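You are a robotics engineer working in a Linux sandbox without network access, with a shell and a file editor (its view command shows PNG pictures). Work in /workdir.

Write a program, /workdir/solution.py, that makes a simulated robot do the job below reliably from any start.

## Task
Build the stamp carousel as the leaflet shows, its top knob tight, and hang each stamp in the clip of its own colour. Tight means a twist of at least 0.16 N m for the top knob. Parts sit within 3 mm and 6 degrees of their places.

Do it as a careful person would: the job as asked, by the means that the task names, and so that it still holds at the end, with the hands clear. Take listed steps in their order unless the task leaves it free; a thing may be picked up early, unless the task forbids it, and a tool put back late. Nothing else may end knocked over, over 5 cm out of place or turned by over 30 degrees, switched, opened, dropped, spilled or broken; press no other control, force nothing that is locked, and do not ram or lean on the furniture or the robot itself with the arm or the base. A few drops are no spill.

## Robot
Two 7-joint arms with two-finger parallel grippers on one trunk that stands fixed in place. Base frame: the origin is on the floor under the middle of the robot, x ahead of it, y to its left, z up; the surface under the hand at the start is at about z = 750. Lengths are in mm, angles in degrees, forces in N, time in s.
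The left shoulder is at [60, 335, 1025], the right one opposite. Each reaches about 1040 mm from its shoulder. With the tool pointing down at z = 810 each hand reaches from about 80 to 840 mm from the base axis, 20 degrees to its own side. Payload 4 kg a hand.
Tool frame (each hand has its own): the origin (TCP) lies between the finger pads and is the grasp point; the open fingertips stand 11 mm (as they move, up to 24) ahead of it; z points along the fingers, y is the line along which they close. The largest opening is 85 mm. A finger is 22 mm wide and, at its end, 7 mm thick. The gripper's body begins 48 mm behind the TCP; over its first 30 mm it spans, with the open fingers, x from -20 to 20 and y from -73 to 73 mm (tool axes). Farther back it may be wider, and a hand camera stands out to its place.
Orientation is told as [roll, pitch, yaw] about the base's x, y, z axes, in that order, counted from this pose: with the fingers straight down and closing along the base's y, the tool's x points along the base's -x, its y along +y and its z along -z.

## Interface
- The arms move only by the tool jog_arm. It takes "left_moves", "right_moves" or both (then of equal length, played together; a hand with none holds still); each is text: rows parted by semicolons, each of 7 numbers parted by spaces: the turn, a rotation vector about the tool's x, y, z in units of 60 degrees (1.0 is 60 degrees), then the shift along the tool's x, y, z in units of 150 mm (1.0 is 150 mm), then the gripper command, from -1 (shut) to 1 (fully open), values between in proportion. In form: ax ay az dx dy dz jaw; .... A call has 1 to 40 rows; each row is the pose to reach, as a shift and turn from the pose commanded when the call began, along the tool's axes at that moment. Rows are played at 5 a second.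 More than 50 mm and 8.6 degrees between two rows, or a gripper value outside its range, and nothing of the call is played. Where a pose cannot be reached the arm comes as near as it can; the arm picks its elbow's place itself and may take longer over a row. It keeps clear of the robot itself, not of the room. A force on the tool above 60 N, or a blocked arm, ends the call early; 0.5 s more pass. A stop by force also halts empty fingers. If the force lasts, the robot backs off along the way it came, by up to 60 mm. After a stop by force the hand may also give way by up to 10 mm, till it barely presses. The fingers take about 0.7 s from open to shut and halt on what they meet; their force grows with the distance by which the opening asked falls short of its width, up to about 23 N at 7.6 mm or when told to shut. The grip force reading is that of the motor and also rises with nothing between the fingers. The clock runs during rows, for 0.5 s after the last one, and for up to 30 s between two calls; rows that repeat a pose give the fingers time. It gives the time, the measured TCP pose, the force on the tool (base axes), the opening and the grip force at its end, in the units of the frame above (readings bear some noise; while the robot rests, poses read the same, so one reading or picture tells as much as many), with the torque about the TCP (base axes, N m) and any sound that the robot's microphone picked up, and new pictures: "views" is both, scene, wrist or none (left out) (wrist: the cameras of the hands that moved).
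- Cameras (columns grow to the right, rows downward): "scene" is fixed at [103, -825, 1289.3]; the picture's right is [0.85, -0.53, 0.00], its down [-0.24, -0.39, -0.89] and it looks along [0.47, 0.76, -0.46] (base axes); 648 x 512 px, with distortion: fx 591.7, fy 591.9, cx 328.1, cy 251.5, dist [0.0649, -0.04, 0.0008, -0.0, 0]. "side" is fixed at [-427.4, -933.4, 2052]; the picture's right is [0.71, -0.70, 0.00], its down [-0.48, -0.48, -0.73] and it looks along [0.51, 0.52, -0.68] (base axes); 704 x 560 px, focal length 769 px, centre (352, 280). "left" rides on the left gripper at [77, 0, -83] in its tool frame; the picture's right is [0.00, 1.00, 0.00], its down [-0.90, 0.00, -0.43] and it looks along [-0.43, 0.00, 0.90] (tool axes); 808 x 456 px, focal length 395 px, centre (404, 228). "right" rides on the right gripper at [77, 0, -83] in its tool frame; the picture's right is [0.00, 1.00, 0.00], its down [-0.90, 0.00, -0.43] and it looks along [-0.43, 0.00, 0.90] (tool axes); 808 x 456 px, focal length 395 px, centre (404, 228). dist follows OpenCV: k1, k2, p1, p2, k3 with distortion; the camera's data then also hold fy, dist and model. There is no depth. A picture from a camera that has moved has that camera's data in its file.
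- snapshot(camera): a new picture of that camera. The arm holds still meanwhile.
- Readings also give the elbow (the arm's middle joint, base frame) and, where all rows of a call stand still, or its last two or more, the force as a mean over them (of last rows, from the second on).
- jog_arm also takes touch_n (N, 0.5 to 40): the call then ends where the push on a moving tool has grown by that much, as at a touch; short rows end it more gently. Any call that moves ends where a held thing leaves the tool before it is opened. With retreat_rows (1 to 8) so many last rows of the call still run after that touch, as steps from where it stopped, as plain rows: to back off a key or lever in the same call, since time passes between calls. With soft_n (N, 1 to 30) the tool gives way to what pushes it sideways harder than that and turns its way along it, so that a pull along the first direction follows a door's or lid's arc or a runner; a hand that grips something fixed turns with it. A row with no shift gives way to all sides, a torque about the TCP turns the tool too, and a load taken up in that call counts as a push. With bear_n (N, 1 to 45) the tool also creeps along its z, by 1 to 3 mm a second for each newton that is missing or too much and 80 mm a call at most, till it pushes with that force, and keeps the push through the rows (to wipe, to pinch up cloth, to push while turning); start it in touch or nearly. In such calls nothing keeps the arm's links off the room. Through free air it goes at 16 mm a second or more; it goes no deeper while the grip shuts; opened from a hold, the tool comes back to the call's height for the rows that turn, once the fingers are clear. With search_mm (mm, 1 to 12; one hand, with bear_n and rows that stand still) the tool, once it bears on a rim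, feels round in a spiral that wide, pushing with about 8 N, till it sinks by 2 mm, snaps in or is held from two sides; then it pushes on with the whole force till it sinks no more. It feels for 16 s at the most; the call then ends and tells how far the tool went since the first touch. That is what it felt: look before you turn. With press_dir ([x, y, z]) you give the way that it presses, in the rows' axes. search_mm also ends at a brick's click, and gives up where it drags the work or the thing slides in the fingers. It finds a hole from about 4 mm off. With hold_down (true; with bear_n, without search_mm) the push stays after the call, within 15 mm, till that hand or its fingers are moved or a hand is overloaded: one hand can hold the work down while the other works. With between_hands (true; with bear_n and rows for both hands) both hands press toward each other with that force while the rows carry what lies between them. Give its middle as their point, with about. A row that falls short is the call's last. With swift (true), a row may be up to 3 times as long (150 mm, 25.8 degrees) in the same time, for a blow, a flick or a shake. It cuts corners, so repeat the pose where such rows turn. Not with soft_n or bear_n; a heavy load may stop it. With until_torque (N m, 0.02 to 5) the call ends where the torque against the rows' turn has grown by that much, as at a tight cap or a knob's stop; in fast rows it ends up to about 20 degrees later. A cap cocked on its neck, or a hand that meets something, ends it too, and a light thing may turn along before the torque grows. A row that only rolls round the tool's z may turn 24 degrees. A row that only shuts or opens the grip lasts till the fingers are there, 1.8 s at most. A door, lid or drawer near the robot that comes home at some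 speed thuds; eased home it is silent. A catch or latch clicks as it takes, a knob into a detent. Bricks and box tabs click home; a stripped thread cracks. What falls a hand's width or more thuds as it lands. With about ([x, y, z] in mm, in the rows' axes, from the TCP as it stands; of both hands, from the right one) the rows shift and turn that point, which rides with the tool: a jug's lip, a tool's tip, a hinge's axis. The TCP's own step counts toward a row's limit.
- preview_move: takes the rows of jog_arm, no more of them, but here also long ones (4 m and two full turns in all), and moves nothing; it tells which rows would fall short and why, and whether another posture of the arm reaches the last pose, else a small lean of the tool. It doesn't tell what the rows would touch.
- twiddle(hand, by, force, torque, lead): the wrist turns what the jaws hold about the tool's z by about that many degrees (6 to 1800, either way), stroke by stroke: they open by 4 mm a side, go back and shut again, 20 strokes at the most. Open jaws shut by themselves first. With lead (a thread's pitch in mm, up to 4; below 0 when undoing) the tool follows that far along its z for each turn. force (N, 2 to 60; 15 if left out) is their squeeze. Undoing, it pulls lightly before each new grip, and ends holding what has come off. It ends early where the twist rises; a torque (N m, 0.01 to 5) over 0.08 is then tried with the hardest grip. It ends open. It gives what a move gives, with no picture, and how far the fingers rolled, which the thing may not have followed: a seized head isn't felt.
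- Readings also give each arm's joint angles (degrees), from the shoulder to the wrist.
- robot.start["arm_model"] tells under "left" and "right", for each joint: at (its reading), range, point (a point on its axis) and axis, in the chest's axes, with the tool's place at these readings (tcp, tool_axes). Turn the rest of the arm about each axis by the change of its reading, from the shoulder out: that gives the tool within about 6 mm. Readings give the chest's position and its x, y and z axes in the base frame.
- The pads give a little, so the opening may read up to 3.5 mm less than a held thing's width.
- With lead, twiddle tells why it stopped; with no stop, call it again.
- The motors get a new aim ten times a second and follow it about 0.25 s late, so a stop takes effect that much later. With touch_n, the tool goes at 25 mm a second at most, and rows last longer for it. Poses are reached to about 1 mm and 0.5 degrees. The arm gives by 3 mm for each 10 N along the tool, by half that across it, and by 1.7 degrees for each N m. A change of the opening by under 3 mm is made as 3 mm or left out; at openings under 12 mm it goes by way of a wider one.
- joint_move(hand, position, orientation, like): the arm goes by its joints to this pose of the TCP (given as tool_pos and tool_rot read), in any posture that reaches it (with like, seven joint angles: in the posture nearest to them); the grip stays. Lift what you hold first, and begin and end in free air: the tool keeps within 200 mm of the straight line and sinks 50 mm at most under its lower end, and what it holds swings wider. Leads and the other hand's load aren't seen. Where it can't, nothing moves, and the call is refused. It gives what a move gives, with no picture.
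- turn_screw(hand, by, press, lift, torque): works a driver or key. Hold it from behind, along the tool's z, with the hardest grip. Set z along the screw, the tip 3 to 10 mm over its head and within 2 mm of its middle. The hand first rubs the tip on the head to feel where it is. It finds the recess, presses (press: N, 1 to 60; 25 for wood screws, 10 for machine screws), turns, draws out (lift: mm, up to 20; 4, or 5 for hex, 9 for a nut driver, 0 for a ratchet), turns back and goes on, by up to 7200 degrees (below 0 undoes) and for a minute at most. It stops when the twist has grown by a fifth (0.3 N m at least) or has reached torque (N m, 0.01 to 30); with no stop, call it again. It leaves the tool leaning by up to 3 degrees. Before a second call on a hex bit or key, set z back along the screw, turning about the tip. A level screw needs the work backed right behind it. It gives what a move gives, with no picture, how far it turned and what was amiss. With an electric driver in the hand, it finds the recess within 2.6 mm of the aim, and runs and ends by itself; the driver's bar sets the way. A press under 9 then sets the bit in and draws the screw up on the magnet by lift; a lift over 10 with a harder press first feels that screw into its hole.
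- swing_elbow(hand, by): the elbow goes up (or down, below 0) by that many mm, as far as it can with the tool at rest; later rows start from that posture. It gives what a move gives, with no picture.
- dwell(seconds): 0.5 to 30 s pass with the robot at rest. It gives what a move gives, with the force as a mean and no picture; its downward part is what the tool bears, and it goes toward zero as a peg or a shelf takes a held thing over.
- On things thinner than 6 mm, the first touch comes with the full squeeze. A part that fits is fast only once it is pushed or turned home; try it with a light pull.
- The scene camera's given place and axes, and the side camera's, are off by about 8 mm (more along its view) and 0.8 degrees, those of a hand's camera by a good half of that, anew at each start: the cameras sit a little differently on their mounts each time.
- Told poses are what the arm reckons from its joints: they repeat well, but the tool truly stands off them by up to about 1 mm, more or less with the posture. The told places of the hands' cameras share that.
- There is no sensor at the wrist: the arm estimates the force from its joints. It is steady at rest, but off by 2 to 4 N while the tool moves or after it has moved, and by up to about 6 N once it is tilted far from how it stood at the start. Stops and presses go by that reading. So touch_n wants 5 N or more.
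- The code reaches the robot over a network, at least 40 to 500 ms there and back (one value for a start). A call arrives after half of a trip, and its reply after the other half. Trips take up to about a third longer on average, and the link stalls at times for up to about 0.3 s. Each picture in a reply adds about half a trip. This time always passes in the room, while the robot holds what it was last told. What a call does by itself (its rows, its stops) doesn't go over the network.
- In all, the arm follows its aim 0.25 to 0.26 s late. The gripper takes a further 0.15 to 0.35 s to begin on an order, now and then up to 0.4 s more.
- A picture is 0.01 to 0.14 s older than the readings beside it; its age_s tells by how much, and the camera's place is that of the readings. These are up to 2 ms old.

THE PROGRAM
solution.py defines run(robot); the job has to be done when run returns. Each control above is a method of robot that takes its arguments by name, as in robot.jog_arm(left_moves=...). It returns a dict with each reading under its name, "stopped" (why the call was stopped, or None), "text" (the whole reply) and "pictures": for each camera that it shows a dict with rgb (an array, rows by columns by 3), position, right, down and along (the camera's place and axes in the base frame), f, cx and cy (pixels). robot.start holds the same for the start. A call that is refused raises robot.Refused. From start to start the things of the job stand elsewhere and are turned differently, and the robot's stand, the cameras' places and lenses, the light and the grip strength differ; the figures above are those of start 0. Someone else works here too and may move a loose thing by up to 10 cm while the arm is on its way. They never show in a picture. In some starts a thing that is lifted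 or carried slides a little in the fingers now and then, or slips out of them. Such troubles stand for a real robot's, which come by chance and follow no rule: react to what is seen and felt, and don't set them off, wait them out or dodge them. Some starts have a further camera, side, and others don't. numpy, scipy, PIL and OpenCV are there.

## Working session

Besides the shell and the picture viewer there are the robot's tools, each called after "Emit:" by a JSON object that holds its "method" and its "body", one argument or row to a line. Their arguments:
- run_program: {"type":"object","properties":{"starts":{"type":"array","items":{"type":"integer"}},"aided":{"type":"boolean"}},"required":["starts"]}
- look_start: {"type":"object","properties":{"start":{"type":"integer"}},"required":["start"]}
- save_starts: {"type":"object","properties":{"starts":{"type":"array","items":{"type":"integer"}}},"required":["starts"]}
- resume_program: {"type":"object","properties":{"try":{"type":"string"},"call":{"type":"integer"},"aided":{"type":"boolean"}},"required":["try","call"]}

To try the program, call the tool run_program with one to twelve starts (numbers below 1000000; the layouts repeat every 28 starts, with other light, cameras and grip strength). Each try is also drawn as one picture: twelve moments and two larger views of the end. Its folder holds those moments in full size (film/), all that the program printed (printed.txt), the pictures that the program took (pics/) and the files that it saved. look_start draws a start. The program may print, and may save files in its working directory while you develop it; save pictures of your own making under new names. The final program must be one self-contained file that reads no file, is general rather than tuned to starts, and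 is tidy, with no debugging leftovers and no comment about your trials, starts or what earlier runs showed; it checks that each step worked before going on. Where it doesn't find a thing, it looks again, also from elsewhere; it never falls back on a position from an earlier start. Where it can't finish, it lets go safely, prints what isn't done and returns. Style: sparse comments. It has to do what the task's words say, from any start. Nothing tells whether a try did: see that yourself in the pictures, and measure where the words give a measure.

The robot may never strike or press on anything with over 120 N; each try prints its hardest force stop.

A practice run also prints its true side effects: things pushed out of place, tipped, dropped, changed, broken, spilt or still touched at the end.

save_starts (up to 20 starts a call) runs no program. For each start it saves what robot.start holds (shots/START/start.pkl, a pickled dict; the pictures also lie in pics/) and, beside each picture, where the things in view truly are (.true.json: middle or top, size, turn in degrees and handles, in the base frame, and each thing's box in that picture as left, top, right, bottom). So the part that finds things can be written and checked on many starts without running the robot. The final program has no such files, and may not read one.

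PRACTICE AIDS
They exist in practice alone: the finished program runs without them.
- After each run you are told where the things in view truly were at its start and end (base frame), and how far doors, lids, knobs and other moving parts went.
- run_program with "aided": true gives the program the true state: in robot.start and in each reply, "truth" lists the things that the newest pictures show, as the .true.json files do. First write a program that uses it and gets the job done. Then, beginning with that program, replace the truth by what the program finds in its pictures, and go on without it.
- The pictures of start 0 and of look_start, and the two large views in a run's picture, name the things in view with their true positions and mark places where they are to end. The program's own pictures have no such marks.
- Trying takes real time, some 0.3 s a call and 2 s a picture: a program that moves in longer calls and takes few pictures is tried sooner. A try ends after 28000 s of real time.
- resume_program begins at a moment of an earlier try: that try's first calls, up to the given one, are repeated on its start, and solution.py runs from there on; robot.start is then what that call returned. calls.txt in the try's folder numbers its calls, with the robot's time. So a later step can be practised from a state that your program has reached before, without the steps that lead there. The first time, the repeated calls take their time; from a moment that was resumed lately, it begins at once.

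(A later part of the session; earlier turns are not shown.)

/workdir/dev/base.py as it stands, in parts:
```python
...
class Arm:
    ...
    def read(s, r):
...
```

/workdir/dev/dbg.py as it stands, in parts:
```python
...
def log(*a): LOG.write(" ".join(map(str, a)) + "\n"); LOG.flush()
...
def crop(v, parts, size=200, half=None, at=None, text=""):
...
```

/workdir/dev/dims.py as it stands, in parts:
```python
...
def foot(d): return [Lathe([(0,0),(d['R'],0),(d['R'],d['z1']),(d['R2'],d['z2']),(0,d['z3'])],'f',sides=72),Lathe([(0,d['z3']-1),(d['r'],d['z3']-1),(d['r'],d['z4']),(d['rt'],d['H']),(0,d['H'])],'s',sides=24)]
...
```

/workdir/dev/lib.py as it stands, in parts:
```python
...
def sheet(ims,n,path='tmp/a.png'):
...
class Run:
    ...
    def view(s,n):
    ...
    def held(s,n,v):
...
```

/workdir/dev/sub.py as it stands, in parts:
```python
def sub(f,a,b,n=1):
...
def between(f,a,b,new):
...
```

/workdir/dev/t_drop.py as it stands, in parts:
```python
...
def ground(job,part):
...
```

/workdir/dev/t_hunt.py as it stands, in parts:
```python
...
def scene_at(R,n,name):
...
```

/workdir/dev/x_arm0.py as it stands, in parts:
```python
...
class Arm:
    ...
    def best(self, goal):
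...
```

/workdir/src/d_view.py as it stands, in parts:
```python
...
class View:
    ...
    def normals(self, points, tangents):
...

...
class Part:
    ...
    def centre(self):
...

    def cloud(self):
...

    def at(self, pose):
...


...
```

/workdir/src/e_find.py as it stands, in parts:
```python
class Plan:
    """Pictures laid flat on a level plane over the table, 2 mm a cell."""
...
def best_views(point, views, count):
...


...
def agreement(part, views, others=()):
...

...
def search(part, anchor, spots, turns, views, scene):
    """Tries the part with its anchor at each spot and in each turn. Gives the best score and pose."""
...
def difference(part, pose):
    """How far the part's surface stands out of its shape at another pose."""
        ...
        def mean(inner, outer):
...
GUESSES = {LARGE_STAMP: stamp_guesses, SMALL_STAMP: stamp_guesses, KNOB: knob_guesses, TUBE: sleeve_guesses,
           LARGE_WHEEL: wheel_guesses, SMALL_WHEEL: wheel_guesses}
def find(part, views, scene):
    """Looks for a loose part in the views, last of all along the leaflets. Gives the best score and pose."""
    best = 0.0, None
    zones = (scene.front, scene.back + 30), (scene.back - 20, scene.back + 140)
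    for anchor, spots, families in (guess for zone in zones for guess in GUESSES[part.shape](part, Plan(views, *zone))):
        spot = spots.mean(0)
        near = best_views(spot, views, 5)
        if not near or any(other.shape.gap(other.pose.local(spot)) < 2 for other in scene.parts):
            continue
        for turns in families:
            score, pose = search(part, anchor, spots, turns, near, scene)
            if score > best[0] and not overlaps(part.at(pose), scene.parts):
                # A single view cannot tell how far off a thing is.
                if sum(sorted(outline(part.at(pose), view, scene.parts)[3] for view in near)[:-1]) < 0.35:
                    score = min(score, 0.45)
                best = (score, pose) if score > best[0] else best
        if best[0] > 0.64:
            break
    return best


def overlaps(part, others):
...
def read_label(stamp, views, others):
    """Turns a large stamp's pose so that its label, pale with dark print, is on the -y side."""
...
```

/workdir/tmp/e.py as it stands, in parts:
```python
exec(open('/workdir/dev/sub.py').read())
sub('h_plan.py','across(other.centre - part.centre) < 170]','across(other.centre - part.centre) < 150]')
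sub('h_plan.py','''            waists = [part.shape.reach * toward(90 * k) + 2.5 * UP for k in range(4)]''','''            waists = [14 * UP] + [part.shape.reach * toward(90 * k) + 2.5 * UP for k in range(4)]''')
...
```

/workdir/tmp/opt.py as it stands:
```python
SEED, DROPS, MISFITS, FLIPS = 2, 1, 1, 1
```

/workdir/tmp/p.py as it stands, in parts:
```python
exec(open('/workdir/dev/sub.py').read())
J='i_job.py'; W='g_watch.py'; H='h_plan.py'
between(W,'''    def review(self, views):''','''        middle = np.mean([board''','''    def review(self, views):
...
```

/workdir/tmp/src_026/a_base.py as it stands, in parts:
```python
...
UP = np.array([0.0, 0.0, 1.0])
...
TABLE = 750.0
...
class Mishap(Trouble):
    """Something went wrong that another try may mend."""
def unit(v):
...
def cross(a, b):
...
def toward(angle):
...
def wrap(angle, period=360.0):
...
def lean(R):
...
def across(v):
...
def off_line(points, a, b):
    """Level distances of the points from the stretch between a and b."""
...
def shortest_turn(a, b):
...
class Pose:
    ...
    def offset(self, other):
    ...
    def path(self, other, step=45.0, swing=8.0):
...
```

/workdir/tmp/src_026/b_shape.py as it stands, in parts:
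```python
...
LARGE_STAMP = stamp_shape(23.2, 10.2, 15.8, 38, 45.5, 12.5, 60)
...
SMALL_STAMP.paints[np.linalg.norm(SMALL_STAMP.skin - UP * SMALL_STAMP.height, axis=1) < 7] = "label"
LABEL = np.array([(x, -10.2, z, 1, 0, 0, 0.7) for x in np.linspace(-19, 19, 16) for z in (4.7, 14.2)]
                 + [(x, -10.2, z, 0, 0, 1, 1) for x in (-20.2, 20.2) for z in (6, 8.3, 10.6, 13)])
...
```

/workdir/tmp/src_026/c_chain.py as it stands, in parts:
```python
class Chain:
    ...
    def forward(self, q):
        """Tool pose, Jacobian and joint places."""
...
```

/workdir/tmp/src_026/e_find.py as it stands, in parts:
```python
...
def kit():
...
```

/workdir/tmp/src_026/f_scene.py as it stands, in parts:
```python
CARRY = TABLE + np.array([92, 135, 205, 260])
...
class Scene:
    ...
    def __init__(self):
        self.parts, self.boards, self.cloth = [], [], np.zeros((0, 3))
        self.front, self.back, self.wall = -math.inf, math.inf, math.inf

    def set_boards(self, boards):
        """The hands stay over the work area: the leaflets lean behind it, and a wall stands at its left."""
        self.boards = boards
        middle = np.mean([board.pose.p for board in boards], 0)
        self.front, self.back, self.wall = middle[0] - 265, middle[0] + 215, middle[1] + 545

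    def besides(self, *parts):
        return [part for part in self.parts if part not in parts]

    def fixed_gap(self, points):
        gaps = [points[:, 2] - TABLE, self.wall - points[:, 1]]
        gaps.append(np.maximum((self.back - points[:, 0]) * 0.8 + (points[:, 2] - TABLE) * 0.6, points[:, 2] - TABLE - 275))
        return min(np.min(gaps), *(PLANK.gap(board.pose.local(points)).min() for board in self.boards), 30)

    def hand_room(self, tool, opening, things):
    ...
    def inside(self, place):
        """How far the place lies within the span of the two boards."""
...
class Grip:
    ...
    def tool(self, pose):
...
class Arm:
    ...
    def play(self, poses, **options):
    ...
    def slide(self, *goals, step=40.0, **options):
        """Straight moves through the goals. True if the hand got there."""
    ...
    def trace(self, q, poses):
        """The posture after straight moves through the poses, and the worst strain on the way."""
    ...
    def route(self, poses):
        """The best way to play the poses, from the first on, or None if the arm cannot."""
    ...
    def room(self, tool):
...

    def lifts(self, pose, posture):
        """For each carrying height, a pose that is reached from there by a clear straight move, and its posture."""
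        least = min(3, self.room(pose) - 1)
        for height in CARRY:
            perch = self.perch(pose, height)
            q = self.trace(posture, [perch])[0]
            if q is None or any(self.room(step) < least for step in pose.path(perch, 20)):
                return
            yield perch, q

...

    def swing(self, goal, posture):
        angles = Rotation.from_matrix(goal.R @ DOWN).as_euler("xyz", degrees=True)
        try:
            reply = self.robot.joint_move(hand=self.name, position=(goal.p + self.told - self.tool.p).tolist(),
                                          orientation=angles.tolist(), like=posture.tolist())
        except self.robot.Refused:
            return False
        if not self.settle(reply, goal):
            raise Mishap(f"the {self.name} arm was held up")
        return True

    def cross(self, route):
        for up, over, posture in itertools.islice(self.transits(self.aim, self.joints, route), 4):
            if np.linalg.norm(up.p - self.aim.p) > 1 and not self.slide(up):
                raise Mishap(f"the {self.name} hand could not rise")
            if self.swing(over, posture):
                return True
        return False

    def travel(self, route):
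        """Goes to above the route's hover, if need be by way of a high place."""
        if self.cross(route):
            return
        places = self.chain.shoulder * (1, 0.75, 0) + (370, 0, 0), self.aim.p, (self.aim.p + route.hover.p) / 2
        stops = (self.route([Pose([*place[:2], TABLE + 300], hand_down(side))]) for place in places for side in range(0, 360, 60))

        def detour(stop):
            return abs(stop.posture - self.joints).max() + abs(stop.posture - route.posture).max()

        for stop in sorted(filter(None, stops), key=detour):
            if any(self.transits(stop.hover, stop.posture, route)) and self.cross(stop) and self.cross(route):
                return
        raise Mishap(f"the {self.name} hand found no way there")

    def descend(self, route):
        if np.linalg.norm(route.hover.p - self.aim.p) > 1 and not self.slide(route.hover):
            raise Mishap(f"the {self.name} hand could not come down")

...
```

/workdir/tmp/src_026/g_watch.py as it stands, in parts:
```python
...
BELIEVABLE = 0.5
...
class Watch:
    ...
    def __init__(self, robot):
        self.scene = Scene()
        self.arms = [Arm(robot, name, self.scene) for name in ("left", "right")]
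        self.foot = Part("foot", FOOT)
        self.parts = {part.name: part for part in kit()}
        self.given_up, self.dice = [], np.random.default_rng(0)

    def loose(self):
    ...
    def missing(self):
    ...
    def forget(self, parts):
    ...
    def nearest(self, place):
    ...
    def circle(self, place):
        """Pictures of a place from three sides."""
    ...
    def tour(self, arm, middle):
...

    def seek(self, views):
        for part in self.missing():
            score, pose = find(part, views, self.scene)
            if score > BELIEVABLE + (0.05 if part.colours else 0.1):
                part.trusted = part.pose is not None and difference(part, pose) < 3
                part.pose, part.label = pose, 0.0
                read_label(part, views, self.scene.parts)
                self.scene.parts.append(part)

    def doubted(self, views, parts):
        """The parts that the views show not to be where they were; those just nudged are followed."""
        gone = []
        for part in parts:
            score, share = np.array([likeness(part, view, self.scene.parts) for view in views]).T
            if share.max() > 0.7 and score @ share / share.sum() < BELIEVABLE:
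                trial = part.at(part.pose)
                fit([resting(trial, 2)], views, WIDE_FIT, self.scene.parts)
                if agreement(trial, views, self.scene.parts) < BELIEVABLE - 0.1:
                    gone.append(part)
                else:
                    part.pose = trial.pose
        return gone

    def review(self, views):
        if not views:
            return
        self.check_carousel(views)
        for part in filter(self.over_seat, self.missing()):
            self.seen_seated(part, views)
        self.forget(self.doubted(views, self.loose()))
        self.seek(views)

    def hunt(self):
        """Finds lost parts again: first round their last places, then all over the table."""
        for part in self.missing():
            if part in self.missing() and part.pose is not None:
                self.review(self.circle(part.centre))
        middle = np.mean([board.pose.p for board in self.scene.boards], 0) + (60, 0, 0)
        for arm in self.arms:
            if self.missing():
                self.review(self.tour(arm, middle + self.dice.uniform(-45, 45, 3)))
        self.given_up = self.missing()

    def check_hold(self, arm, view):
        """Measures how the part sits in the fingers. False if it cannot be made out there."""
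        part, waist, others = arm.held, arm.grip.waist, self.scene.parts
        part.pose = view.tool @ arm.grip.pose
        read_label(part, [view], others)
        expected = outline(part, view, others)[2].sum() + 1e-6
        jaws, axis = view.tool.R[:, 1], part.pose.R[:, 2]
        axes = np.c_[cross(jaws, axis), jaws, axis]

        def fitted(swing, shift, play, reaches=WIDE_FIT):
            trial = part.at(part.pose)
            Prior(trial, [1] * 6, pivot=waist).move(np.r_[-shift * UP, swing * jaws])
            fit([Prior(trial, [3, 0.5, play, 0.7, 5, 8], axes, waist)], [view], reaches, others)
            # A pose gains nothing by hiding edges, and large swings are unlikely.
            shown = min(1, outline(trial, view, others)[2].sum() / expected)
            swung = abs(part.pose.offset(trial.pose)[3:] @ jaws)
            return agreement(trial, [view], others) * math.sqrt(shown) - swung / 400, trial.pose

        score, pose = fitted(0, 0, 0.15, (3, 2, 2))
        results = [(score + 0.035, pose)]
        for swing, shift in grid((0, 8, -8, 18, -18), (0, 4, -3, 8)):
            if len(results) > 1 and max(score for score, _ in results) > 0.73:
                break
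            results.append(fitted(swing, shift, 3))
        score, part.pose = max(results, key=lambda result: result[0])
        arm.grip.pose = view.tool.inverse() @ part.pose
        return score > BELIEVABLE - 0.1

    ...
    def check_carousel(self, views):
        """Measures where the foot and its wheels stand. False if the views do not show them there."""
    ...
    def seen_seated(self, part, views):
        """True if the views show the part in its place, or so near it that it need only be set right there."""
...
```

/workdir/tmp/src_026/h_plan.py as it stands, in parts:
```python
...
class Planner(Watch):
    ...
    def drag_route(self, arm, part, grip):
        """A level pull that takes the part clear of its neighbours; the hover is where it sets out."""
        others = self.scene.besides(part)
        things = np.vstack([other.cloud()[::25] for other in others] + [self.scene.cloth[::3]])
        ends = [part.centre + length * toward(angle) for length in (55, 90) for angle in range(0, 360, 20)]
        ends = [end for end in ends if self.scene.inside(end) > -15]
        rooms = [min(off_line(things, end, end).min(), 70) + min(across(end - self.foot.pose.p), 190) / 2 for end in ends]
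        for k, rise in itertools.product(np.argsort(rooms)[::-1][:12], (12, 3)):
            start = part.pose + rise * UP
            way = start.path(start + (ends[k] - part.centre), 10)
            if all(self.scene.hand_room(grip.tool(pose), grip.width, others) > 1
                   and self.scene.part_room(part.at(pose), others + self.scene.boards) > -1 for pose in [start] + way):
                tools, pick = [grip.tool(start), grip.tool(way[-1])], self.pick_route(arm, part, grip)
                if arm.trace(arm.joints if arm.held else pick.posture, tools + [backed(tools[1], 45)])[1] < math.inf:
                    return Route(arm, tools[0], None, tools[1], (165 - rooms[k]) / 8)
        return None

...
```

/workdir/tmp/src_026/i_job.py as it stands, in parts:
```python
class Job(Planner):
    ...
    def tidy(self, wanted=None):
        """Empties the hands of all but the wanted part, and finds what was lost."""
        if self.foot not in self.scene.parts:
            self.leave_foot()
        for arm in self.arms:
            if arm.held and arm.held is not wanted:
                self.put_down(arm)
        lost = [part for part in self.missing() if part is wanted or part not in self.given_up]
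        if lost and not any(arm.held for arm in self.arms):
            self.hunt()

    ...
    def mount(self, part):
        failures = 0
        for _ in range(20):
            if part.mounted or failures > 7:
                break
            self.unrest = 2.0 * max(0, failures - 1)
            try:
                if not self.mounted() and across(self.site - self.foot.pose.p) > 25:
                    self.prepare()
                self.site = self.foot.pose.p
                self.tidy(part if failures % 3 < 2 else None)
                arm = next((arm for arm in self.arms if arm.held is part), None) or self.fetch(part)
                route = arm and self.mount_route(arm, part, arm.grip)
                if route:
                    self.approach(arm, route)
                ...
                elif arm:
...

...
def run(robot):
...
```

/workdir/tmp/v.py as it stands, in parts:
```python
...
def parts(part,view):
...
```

```bash
cd /workdir && python - <<'E'
exec(open('dev/sub.py').read())
sub('b_shape.py','''LABEL = np.array(''','''LARGE_STAMP.paints[(abs(LARGE_STAMP.normals[:, 1]) > 0.9) & (LARGE_STAMP.paints == "wood")] = "label"
LABEL = np.array(''')
f='f_scene.py'
sub(f,'''        self.front, self.back, self.wall = -math.inf, math.inf, math.inf
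''','''        self.front, self.back, self.leaflets, self.wall = -math.inf, math.inf, math.inf, math.inf
''')
sub(f,'''middle[0] + 215, middle[1] + 545

''','''middle[0] + 215, middle[1] + 545
        self.leaflets = self.back

    def add(self, part):
        """A part that has rolled far back shows how much room there is before the leaflets."""
        self.parts.append(part)
        x, _, z = part.cloud().T
        self.leaflets = max(self.leaflets, (x - 0.75 * (z - TABLE)).max() + 12)

''')
sub(f,'''        gaps = [points[:, 2] - TABLE, self.wall - points[:, 1]]
        gaps.append(np.maximum((self.back - points[:, 0]) * 0.8 + (points[:, 2] - TABLE) * 0.6, points[:, 2] - TABLE - 275))
''','''        x, y, z = (points - TABLE * UP).T
        gaps = z, self.wall - y, np.maximum((self.leaflets - x) * 0.8 + z * 0.6, z - 275)
''')
between(f,'    def lifts(self','    def swing(','''    def lifts(self, pose, posture, righted=False):
        """For each carrying height, a pose that is reached from there by a clear straight move, and its posture."""
        least = min(3, self.room(pose) - 1)
        start = Pose(pose.p, shortest_turn(pose.R[:, 2], -UP) @ pose.R) if righted else pose
        for height in CARRY:
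            perch = self.perch(start, height)
            q = self.trace(posture, [perch])[0]
            if q is not None and all(self.room(step) >= least for step in pose.path(perch, 20)):
                yield perch, q
            elif not righted:
                return

    def transits(self, pose, posture, route, righted=(False, False)):
        """Ways to the route's hover, the lowest first: up, across by the joints, down."""
        ends = self.lifts(pose, posture, righted[0]), self.lifts(route.hover, route.posture, righted[1])
        for (up, start), (over, end) in sorted(itertools.product(*ends), key=lambda way: sum(end[0].p[2] for end in way)):
            tools = [self.chain.forward(q)[0] for q in np.linspace(start, end, int(abs(end - start).max() / 5) + 2)]
            places, low = np.array([tool.p for tool in tools]), min(up.p[2], over.p[2])
            direct = places[:, 2].min() > low - 48 and off_line(places, up.p, over.p).max() < 190
            if direct and all(self.room(tool) > 16 * (low < CARRY[-1]) for tool in tools):
                yield up, over, end

''')
between(f,'    def cross(self, route):','    def travel(','''    def cross(self, route):
        """Where a tilted hand finds no way as it is, it is righted for the crossing."""
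        for righted in (False, False), (True, False), (True, True), (False, True):
            if all(lean(-pose.R) > 10 for pose in itertools.compress((self.aim, route.hover), righted)):
                for up, over, posture in itertools.islice(self.transits(self.aim, self.joints, route, righted), 3):
                    if abs(self.aim.offset(up)).max() > 1 and not self.slide(up):
                        raise Mishap(f"the {self.name} hand could not rise")
                    if self.swing(over, posture):
                        return True
        return False

''')
sub(f,'''            if any(self.transits(stop.hover, stop.posture, route)) and self.cross(stop) and self.cross(route):
                return
''','''            onward = any(any(self.transits(stop.hover, stop.posture, route, (False, end))) for end in (False, True))
            if onward and self.cross(stop) and self.cross(route):
                return
''')
sub(f,'''        if np.linalg.norm(route.hover.p - self.aim.p) > 1 and not''','''        if abs(self.aim.offset(route.hover)).max() > 1 and not''')
f='g_watch.py'
between(f,'    def seek(self, views):','    def doubted(','''    def seek(self, views):
        """Looks for the missing parts. Gives the places that looked only a little like them."""
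        hints = []
        for part in self.missing():
            score, pose = find(part, views, self.scene)
            if score > BELIEVABLE + (0.05 if part.colours else 0.1):
                part.trusted = part.pose is not None and difference(part, pose) < 3
                part.pose, part.label = pose, 0.0
                read_label(part, views, self.scene.parts)
                self.scene.add(part)
            elif score > 0.3:
                hints.append(pose(part.shape.centre))
        return hints

''')
between(f,'    def review(self, views):','    def check_hold(','''    def review(self, views):
        self.check_carousel(views)
        for part in filter(self.over_seat, self.missing()):
            self.seen_seated(part, views)
        self.forget(self.doubted(views, self.loose()))

    def hunt(self):
        """Finds lost parts again: round their last places, all over the table, along its back, and where it seemed to be."""
        middle = np.mean([board.pose.p for board in self.scene.boards], 0) + self.dice.uniform(-45, 45, 3)
        places = [part.centre for part in self.missing() if part.pose is not None]
        views, hints = [], []

        def rounds():
            yield from map(self.circle, places)
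            first = self.nearest(places[0] if places else middle)
            for arm in sorted(self.arms, key=lambda arm: arm is not first):
                yield self.tour(arm, middle + (60, 0, 0))
            for y in 0, 280, -280:
                yield self.circle(np.r_[self.scene.back, middle[1] + y, TABLE])
            yield from map(self.circle, hints[:2])

        for new in filter(None, rounds()):
            views += new
            self.review(new)
            hints = self.seek(views)
            if not self.missing():
                break
        self.given_up = self.missing()

''')
sub('h_plan.py','''        ends = [part.centre + length * toward(angle) for length in (55, 90) for angle in range(0, 360, 20)]
        ends = [end for end in ends if self.scene.inside(end) > -15]
''','''        ends = [part.centre + length * toward(angle) for length in (55, 90) for angle in range(0, 360, 20)]
        ends = [end for end in ends if self.scene.inside(end) > min(-15, self.scene.inside(part.centre) + 70)]
''')
E
cat dev/t_drop.py; cat src/a_base.py | sed -n 1,126p
```

```text
import sys, copy, io, contextlib
src=open('/workdir/dev/dry.py').read().replace("if __name__=='__main__':","if 0:")
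exec(src)
def rig(job,rb,out):
    _pick=job.pick
    def pick(part,route,grip):
        rb.gw=grip.width; out.append('%s%s/%s%s t%.0f'%('' if grip.firm else 'DRAG ',part.name[:4],route.arm.name[0],'' if lean(part.pose.R)<5 else ' L%.0f'%lean(part.pose.R),grip.tilt())); return _pick(part,route,grip)
    job.pick=pick
    def hold(arm,view): arm.held.pose=arm.tool@arm.grip.pose; return True
    job.check_hold=hold; job.check_carousel=lambda v:True; job.doubted=lambda v,p:[]; job.find_carousel=lambda:[]
    def seated(part,views):
        if part in job.scene.parts: part.mounted=True
        return part.mounted
    job.seen_seated=seated
    def hunt():
        for p in job.missing(): job.scene.parts.append(p)
    job.hunt=hunt
    _rel=job.release
    def release(arm,back=45):
        p=_rel(arm,back)
        if is_wheel(p) and 45<lean(p.pose.R)<90: p.pose=stood_up(p.pose,p.pose.p); ground(job,p)
        return p
    job.release=release
def ground(job,part):
    pts=part.cloud(); z=TABLE-pts[:,2].min()
    for dz in np.arange(0,30,.5):
        q=pts+(z+dz)*UP
        if min(o.shape.gap(o.pose.local(q)).min() for o in job.scene.boards+[job.foot])>-.3: break
    part.pose=part.pose+(z+dz)*UP
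def dropped(job,part,rng,lo,hi):
    for _ in range(200):
        r=rng.uniform(lo,hi); a=rng.uniform(0,360); h=rng.uniform(0,360)
        if part.shape is KNOB: l,s=rng.choice([0,68,68,68,180]),0
        elif part.shape is TUBE: l,s=90,0
        elif is_wheel(part): l,s=rng.choice([0,180,180]),0
        elif part.shape is LARGE_STAMP: l,s=93,rng.choice([90,270])
        else: l,s=89,rng.choice([0,90,180,270])
        R=yawed(h)@turn([0,l,0])@yawed(s); part.pose=Pose(job.foot.pose.p+r*toward(a)-R@part.shape.centre,R); ground(job,part)
        if job.scene.part_room(part,[o for o in job.scene.besides(part,job.foot)])>.5 and part.centre[2]<TABLE+36: return r,a,h
lay=int(sys.argv[1]); rng=np.random.default_rng(lay); N=int(sys.argv[3]); lo,hi=map(float,sys.argv[4:6])
for name in sys.argv[2].split(','):
  for k in range(N):
    rb=Fake(lay); job=Job(rb); rb.bind(job); P,B=load_found(lay)
    job.scene.set_boards(B); job.foot.pose=[p for p in P if p.name=='foot'][0].pose; job.scene.parts=[job.foot]
    for p in P:
        if p.name!='foot': job.parts[p.name].pose=p.pose; job.scene.parts.append(job.parts[p.name])
    job.choose_site(); job.foot.pose=Pose(job.site)
    order=['first sleeve','large wheel']+[c+' stamp' for c in LARGE_COLOURS]+['second sleeve','small wheel','knob']+[c+' stamp' for c in SMALL_COLOURS]
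    name=[o for o in order if o.startswith(name)][0]; part=job.parts[name]
    for o in order[:order.index(name)]:
        p=job.parts[o]; p.pose=job.seat(p); p.mounted=True
        if o=='large wheel': p.pose=Pose(p.pose.p,yawed(rng.uniform(0,360)))
        if o=='small wheel': p.pose=Pose(p.pose.p,job.parts['large wheel'].pose.R@yawed(45))
    job.forget([p for p in job.in_the_way(job.site) if p is not part]); job.given_up=job.missing()
    for p in job.missing(): job.parts.pop(p.name) if not is_wheel(p) else None
    r,a,h=dropped(job,part,rng,lo,hi); out=[]; rig(job,rb,out); t=time.time(); l=lean(part.pose.R); z=part.centre[2]-TABLE
    f=io.StringIO()
    with contextlib.redirect_stdout(f):
        try: ok=job.mount(part)
        except Trouble as e: ok=str(e)
    print(lay,name[:6],'r%.0f a%.0f axis%.0f L%.0f z%.0f'%(r,wrap(a),wrap(h-a),l,z),'OK ' if ok is True else 'FAIL %s'%ok,'%.0fs'%(time.time()-t),', '.join(out),'|',set(f.getvalue().split('\n'))-{''} or '',flush=True)
"""Builds the stamp carousel and hangs the eight stamps in their clips."""
import itertools
import math

import cv2
import numpy as np
from scipy.spatial.transform import Rotation

UP = np.array([0.0, 0.0, 1.0])
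DOWN = np.diag([-1.0, 1.0, -1.0])
TABLE = 750.0
BOARD = 8.0


class Trouble(Exception):
    """A step could not be done."""


class Mishap(Trouble):
    """Something went wrong that another try may mend."""


def unit(v):
    v = np.asarray(v, float)
    return v / np.maximum(np.linalg.norm(v, axis=-1, keepdims=True), 1e-9)


def cross(a, b):
    return a[..., [1, 2, 0]] * b[..., [2, 0, 1]] - a[..., [2, 0, 1]] * b[..., [1, 2, 0]]


def grid(*axes):
    return np.stack(np.meshgrid(*axes, indexing="ij"), -1).reshape(-1, len(axes))


def turn(vector):
    """Rotation matrix of a rotation vector in degrees."""
    return cv2.Rodrigues(np.radians(np.asarray(vector, float)))[0]


def turn_of(R):
    return Rotation.from_matrix(R).as_rotvec(degrees=True)


def yawed(angle):
    return turn(UP * angle)


def heading(v):
    return math.degrees(math.atan2(v[1], v[0]))


def toward(angle):
    return yawed(angle)[:, 0]


def wrap(angle, period=360.0):
    return (angle + period / 2) % period - period / 2


def lean(R):
    return math.degrees(math.acos(np.clip(R[2, 2], -1, 1)))


def across(v):
    return math.hypot(v[0], v[1])


def off_line(points, a, b):
    """Level distances of the points from the stretch between a and b."""
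    points, way = (points - a)[..., :2], (b - a)[:2]
    t = np.clip(points @ way / max(way @ way, 1e-9), 0, 1)
    return np.linalg.norm(points - t[..., None] * way, axis=-1)


def shortest_turn(a, b):
    axis = cross(a, b)
    return turn(unit(axis) * math.degrees(math.atan2(np.linalg.norm(axis), a @ b)))


class Pose:
    def __init__(self, p=(0, 0, 0), R=np.eye(3)):
        self.p, self.R = np.array(p, float), np.array(R, float)

    def __matmul__(self, other):
        return Pose(self.p + self.R @ other.p, self.R @ other.R)

    def __call__(self, points):
        return self.p + np.asarray(points, float) @ self.R.T

    def __add__(self, shift):
        return Pose(self.p + shift, self.R)

    def local(self, points):
        return (points - self.p) @ self.R

    def inverse(self):
        return Pose(-self.p @ self.R, self.R.T)

    def nudged(self, x):
        return Pose(self.p + x[:3], turn(x[3:6]) @ self.R)

    def offset(self, other):
        return np.r_[other.p - self.p, turn_of(other.R @ self.R.T)]

    def path(self, other, step=45.0, swing=8.0):
        x = self.offset(other)
        n = max(1, math.ceil(max(np.linalg.norm(x[:3]) / step, np.linalg.norm(x[3:]) / swing)))
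        return [self.nudged(x * k / n) for k in range(1, n + 1)]


def spun(pose, angle):
    return Pose(pose.p, pose.R @ yawed(angle))


def stood_up(pose, place):
    return Pose(place, shortest_turn(pose.R[:, 2], UP) @ pose.R)


def backed(tool, distance):
    return tool + -distance * tool.R[:, 2]


def hand_down(camera_side, tilt=0.0):
    """Tool axes with the camera toward that heading; a tilt raises the camera."""
    return yawed(camera_side + 180) @ turn([0, tilt, 0]) @ DOWN
```

```bash
cd /workdir && python - <<'E'
exec(open('dev/sub.py').read())
sub('g_watch.py','self.given_up, self.dice = [], np.random.default_rng(0)','self.vain_hunts, self.dice = {}, np.random.default_rng(0)')
sub('g_watch.py','        self.given_up = self.missing()\n','        self.vain_hunts = {part: self.vain_hunts.get(part, 0) + 1 for part in self.missing()}\n')
sub('i_job.py','part not in self.given_up]','part not in self.vain_hunts]')
sub('i_job.py','if part.mounted or failures > 7:','if part.mounted or failures > 7 or self.vain_hunts.get(part, 0) > 3:')
s=open('dev/t_drop.py').read()
s=s.replace("job.given_up=job.missing()","job.vain_hunts={p:1 for p in job.missing()}")
s=s.replace("ground(job,part)\n        if job","""ground(job,part)
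        if lo<0:
            x,_,z=part.cloud().T; part.pose=part.pose+np.array([job.scene.back+hi-(x-.75*(z-TABLE)).max(),rng.uniform(-300,300),0]); ground(job,part); job.scene.parts.remove(part); job.scene.add(part); r,a=part.centre[:2]; h+=a
        if job""")
s=s.replace("(lay,name[:6],r,wrap(a)","(lay,name[:6],r,a").replace("%(r,wrap(a),wrap(h-a)","%(r,a,wrap(h-a)")
open('dev/t_drop.py','w').write(s)
E
export OMP_NUM_THREADS=1 OPENBLAS_NUM_THREADS=1; (python dev/t_drop.py 3 "knob,second" 6 -1 60 > tmp/o1.txt 2>&1 &  python dev/t_drop.py 7 "knob,second" 6 -1 60; wait; cat tmp/o1.txt)
```

```text
7 knob r818 a171 axis81 L0 z14 OK  5s knob/l t25, knob/l t0 | 
7 knob r816 a-165 axis168 L68 z14 OK  2s knob/r L68 t-34, knob/r t0 | 
7 knob r831 a302 axis-178 L68 z14 OK  2s knob/l L68 t45, knob/l t0 | 
7 knob r820 a-206 axis78 L68 z14 OK  3s knob/r L68 t90, knob/r L90 t58, knob/r t0 | 
7 knob r828 a251 axis-175 L180 z14 OK  17s knob/l L180 t-135, knob/l L90 t45, knob/l t0 | 
7 knob r821 a-292 axis89 L68 z14 OK  1s knob/r L68 t58, knob/r t0 | 
7 second r808 a-259 axis133 L90 z9 OK  1s seco/r L90 t-45, seco/r t0 | 
7 second r819 a14 axis-43 L90 z9 OK  1s seco/l L90 t-34, seco/l t0 | 
7 second r805 a-13 axis33 L90 z9 OK  1s seco/r L90 t-58, seco/r t0 | 
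7 second r803 a-225 axis-145 L90 z9 OK  1s seco/r L90 t45, seco/r t0 | 
7 second r816 a-57 axis-66 L90 z9 OK  1s seco/l L90 t58, seco/l t0 | 
7 second r811 a84 axis-130 L90 z9 OK  1s seco/r L90 t-58, seco/r t0 | 
3 knob r734 a-32 axis-150 L0 z14 OK  6s knob/r t25, knob/r t0 | 
3 knob r734 a-53 axis41 L0 z14 OK  5s knob/r t-25, knob/r t0 | 
3 knob r726 a-122 axis-94 L68 z14 OK  1s knob/r L68 t58, knob/r t0 | 
3 knob r718 a345 axis1 L180 z14 OK  10s knob/l L180 t-125, knob/l L90 t58, knob/l t0 | 
3 knob r732 a173 axis-149 L68 z14 OK  2s knob/l L68 t34, knob/l t0 | 
3 knob r718 a147 axis33 L68 z14 OK  7s knob/l L68 t-115, knob/l L90 t58, knob/l t0 | 
3 second r731 a157 axis107 L90 z9 OK  1s seco/l L90 t58, seco/l t0 | 
3 second r726 a120 axis-123 L90 z9 OK  1s seco/l L90 t45, seco/l t0 | 
3 second r711 a-243 axis-44 L90 z9 OK  1s seco/r L90 t45, seco/r t0 | 
3 second r714 a143 axis53 L90 z9 OK  2s seco/l L90 t45, seco/l t0 | 
3 second r705 a12 axis-158 L90 z9 OK  1s seco/l L90 t-45, seco/l t0 | 
3 second r738 a182 axis-91 L90 z9 OK  4s DRAG seco/l L90 t115, seco/l L90 t58, seco/l t0 | 
```

```bash
cd /workdir && cat > dev/t_all.py <<'E'
# python dev/t_all.py run[,run] -> searches every loose part in every circle of views and compares with its known pose
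exec(open('/workdir/dev/t_hunt.py').read().split("if __name__")[0])
ims=[]
for d in sys.argv[1].split(','):
    R=Run(d); groups=[]; n=0; start=None
    for l in open(R.d+'/log.txt'):
        if l.startswith('#'): n=int(l[1:].split()[0]); start=n if start is None else start
        if l.startswith('=='): start=None; hunt=l.startswith('== hunt')
        if l.startswith('    foot') and start is not None:
            g=[k for k in R.L if start<=k<=n+2]; start=None
            if hunt and len(g)>=3: groups.append(g)
    done={}
    for ns in groups:
        V=None; nxt=min([k for k in R.L if k>ns[-1]],default=ns[-1])
        for name,q in R.parts(nxt).items():
            key=(name,tuple((q.centre//15).astype(int)))
            if q.mounted or name=='foot' or done.get(key,0)>=1: continue
            V=V or [R.view(n) for n in ns]
            if len(best_views(q.centre,V,9))<2: continue
            done[key]=done.get(key,0)+1
            S=scene_at(R,nxt,name); p={k.name:k for k in kit()}[name]; t=time.time(); sc,p.pose=find(p,V,S)
            off=np.linalg.norm(p.centre-q.centre) if p.pose else 999; ok=off<4 and sc>0.6
            print(d[-2:],ns[0],name[:8],'L%.0f'%lean(q.pose.R),'%.2f'%sc,'ok' if ok else 'BAD %s %s known %.2f vis %d'%(q.centre,p.pose and p.centre,agreement(q,best_views(q.centre,V,5),S.parts),len(best_views(q.centre,V,9))),flush=True)
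            if not ok: ims+=([crop(v,[q],220,45) for v in best_views(q.centre,V,3)]+[np.zeros((220,220,3),np.uint8)]*3)[:3]
if ims: sheet(ims,6,sys.argv[2])
E
export OMP_NUM_THREADS=1 OPENBLAS_NUM_THREADS=1; python dev/t_all.py 026_start14,026_start15,023_start6,023_start8,021_start31 tmp/a.png > tmp/o1.txt 2>&1 & python dev/t_all.py 026_start16,026_start18,023_start9,023_start12,021_start51 tmp/b.png > tmp/o2.txt 2>&1; wait; cat tmp/o1.txt tmp/o2.txt | grep -c ok; grep -hv ' ok' tmp/o1.txt tmp/o2.txt
```

```text
90
15 1069 green st L89 0.45 BAD [484.56 237.66 771.13] [484.2  239.16 769.63] known 0.73 vis 2
t6 92 knob L0 0.45 BAD [ 608.59 -170.29  762.83] [ 601.9  -164.85  765.13] known 0.70 vis 2
t8 59 first sl L90 0.69 BAD [ 586.79 -164.33  765.23] [ 590.96 -161.35  766.91] known 0.83 vis 3
t8 59 second s L90 0.53 BAD [585.28 194.65 757.59] [824.26 -79.81 766.07] known 0.70 vis 2
t8 101 teal sta L92 0.48 BAD [ 341.72 -155.41  762.22] [ 333.29 -153.23  776.51] known 0.83 vis 2
t8 277 yellow s L0 0.41 BAD [371.39 430.46 779.26] [367.26 404.62 790.33] known 0.81 vis 2
16 189 orange s L0 0.53 BAD [ 440.94 -148.34  783.66] [ 442.77 -144.4   785.69] known 0.76 vis 2
16 189 teal sta L92 0.62 BAD [ 331.18 -298.23  761.94] [ 332.56 -294.64  765.4 ] known 0.81 vis 2
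18 467 knob L43 0.45 BAD [413.64 -23.49 771.16] [ 683.23 -220.05  768.46] known 0.56 vis 2
```

```bash
cd /workdir && python - <<'E'
exec(open('dev/sub.py').read())
f='e_find.py'
sub(f,'''    zones = (scene.front, scene.back + 30), (scene.back - 20, scene.back + 140)
    for anchor, spots, families in (guess for zone in zones for guess in GUESSES[part.shape](part, Plan(views, *zone))):
''','''    plans = Plan(views, scene.front, scene.back + 30), Plan(views, scene.back - 20, scene.back + 140)
    for anchor, spots, families in (guess for plan in plans for guess in GUESSES[part.shape](part, plan)):
''')
sub(f,'''            score, pose = search(part, anchor, spots, turns, near, scene)
            if score > best[0] and not overlaps(part.at(pose), scene.parts):
                # A single view cannot tell how far off a thing is.
''','''            score, pose = search(part, anchor, spots, turns, near, scene)
            # The leaflets' pictures can mislead, and a single view cannot tell how far off a thing is.
            score -= 0.07 * (spot[0] > scene.back + 30)
            if score > best[0] and not overlaps(part.at(pose), scene.parts):
''')
E
cp dev/inj.py dev/inj1.py; cat > dev/inj.py <<'E'


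INJ = dict(rng=None, left=None)
def _swing(self, goal, posture, _f=Arm.swing):
    job = ST["job"]
    if INJ["rng"] is None:
        r = INJ["rng"] = np.random.default_rng(int(abs(job.arms[0].first.tool.p).sum() * 10) + SEED)
        names = list(job.parts); w = np.array([1.0 if "stamp" in n else 2.0 for n in names])
        INJ["left"] = list(r.choice(names, DROPS, replace=False, p=w / w.sum())); log("INJ plan", INJ["left"])
    r = INJ["rng"]
    if self.held and self.held.name in INJ["left"] and across(goal.p - job.foot.pose.p) < 130:
        t = r.uniform(0.05, 0.85); q = self.joints + t * (posture - self.joints); mid = self.chain.forward(q)[0]
        way = unit(goal.p - self.aim.p) * min(120, (1 - t) * np.linalg.norm(goal.p - self.aim.p))
        if _f(self, mid, q):
            INJ["left"].remove(self.held.name); part, self.held = self.held, None; self.opening = self.grip.width + 9
            self.play([mid + way * k / 8 for k in range(1, 9)]); part.pose = self.tool @ self.grip.pose
            log("INJ drop", part.name, "%.2f" % t, part.centre); raise Mishap("test drop of the " + part.name)
    return _f(self, goal, posture)
Arm.swing = _swing
E
echo "SEED, DROPS = 3, 5" > tmp/opt.py; export OMP_NUM_THREADS=1 OPENBLAS_NUM_THREADS=1; python dev/dry.py 0 3 7 10 11 13 > tmp/o1.txt 2>&1 & python dev/dry.py 17 19 20 21 23 26; wait; cat tmp/o1.txt; dev/build.sh dev/dbg.py dev/inj.py tmp/opt.py; python -c "import solution"
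```

```text
17 23s calls 308 [ 496. -139.] [ 430. -120.] [] | teals/r L92 t-45 c0, footf/r t0 c0, firss/r t0 c0, largw/l t0 c0, red s/l t0 c0, yells/l t0 c0, blues/r L11 t0 c0, grees/l L93 t90 c0, grees/l L90 t58 c0, grees/r t0 c0, secos/l L90 t90 c0, secos/l L90 t58 c0, secos/l t0 c0, smalw/r t0 c0, knobk/r t0 c0, teals/r t0 c0, purps/r t0 c3, pinks/r t0 c3, orans/r t0 c1
19 18s calls 259 [490.  48.] [490.  48.] [] | red s/l L88 t45 c0, firss/l t0 c0, largw/l t0 c0, red s/l t0 c0, blues/l t0 c0, yells/l t0 c0, grees/l L87 t-125 c1, grees/l L90 t45 c0, grees/l t0 c0, secos/r t0 c0, smalw/r t0 c0, knobk/r t0 c0, orans/r t0 c3, pinks/r t0 c0, teals/r t0 c0, purps/r t0 c0
20 24s calls 345 [525.  -8.] [525.  -8.] [] | red s/l L93 t58 c0, firss/r t0 c2, largw/l t0 c0, red s/r t0 c0, grees/l t0 c0, blues/l t0 c0, yells/r L87 t58 c1, yells/l t0 c0, secos/l L90 t58 c0, secos/l t0 c0, smalw/r t0 c0, knobk/r t0 c0, pinks/r t0 c0, orans/r L91 t-115 c0, orans/r L90 t-58 c0, orans/r t0 c0, teals/r L92 t-115 c0, teals/r L90 t45 c0, teals/r t0 c0, purps/r L92 t45 c0, purps/r t0 c0
21 25s calls 279 [ 429. -123.] [ 429. -123.] [] | yells/r L88 t-45 c0, firss/l t0 c0, largw/l L5 t0 c0, yells/r t0 c0, grees/l t0 c0, red s/l t0 c6, blues/l L11 t0 c7, secos/r L90 t90 c0, secos/r L90 t-58 c0, secos/r t0 c0, smalw/r t0 c0, knobk/r t-25 c0, knobk/r t0 c0, purps/r t0 c0, teals/r t0 c0, orans/r t0 c0, pinks/r t0 c3
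23 19s calls 284 [604.  44.] [430.  45.] [] | footf/l t0 c0, firss/l t0 c0, largw/l L6 t0 c0, red s/l t0 c0, blues/l t0 c0, grees/l t0 c0, yells/l L12 t0 c0, secos/r L90 t58 c0, secos/r t0 c0, smalw/r t0 c0, knobk/r L68 t-45 c0, knobk/r t0 c0, teals/r t0 c0, orans/r t0 c0, pinks/r t0 c0, purps/r L92 t90 c0, purps/r L90 t58 c0, purps/r t0 c0
26 21s calls 269 [546.  31.] [460.  30.] [] | footf/l t0 c0, firss/l t0 c0, largw/l t0 c0, red s/l t0 c2, grees/l t0 c2, yells/l t0 c0, blues/l L18 t25 c0, blues/l t0 c0, secos/r L90 t90 c0, secos/r L90 t58 c0, secos/r t0 c0, smalw/r t0 c0, knobk/r t0 c0, purps/r t0 c0, pinks/r t0 c0, orans/r t0 c0, teals/l t0 c0
0 36s calls 319 [591. -54.] [475.  -0.] [] | footf/r t0 c0, firss/r t0 c0, largw/l L5 t0 c0, blues/l t0 c0, red s/l t0 c0, yells/l t0 c0, secos/l t0 c0, grees/l L92 t-115 c0, grees/l L90 t45 c0, grees/l t0 c0, secos/l t0 c0, smalw/r t0 c0, knobk/r L180 t-125 c0, knobk/r L90 t58 c0, knobk/r t0 c0, orans/r t0 c0, purps/r t0 c0, teals/r t0 c0, pinks/r L92 t58 c0, pinks/r t0 c0
3 20s calls 292 [461.  21.] [461.  21.] [] | blues/l L87 t-90 c0, secos/l L91 t90 c0, firss/r t0 c0, largw/l L6 t0 c0, grees/l t0 c0, red s/l t0 c3, yells/l t0 c0, blues/l L90 t58 c0, blues/l t0 c0, secos/l L90 t45 c0, secos/l t0 c0, smalw/r t0 c0, knobk/r t0 c6, orans/r t0 c0, purps/r t0 c0, pinks/r t0 c0, teals/r L92 t58 c0, teals/r t0 c0
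7 25s calls 291 [567.  30.] [475.   0.] [] | grees/l L75 t-90 c0, footf/l t0 c0, firss/r t0 c0, largw/l t0 c0, blues/l L11 t0 c5, red s/l L14 t0 c0, yells/l L87 t90 c0, yells/l L90 t45 c0, yells/l t0 c0, grees/l L90 t-58 c0, grees/l t0 c0, secos/l t0 c0, smalw/r t0 c0, knobk/r t0 c0, pinks/r t0 c0, purps/r t0 c0, orans/r t0 c0, teals/r t0 c0
10 16s calls 240 [636. -82.] [460. -15.] [] | footf/r t0 c0, firss/l t0 c0, largw/l t0 c0, yells/r t0 c0, grees/l t0 c0, red s/l L17 t0 c7, blues/l L88 t58 c0, blues/l t0 c0, secos/r t0 c0, smalw/r L8 t0 c0, knobk/r t0 c0, purps/r t0 c2, orans/r t0 c0, teals/r t0 c0, pinks/r t0 c0
11 26s calls 314 [624. -41.] [475.  -0.] [] | grees/l L88 t-90 c0, grees/l L90 t-45 c0, footf/r t0 c0, firss/r t0 c0, largw/l L6 t0 c0, grees/l t0 c0, blues/l t0 c0, red s/l t0 c0, yells/l L88 t45 c1, yells/l t0 c0, secos/l L90 t58 c0, secos/l t0 c0, smalw/r t0 c0, knobk/r t0 c0, purps/r t0 c0, orans/r t0 c0, teals/r t0 c1, pinks/r L91 t90 c0, pinks/r L90 t58 c0, pinks/r t0 c0
13 18s calls 280 [428.  20.] [428.  20.] [] | grees/r L88 t-90 c0, firss/r t0 c0, largw/l L6 t0 c0, blues/l t0 c0, yells/l t0 c0, red s/l L88 t90 c8, red s/l L90 t-45 c0, red s/l t0 c0, grees/l L90 t-45 c1, grees/r t0 c0, secos/l t0 c0, smalw/r t0 c0, knobk/r t0 c4, pinks/r t0 c0, teals/r t0 c0, purps/r t0 c0, orans/r t0 c6
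```

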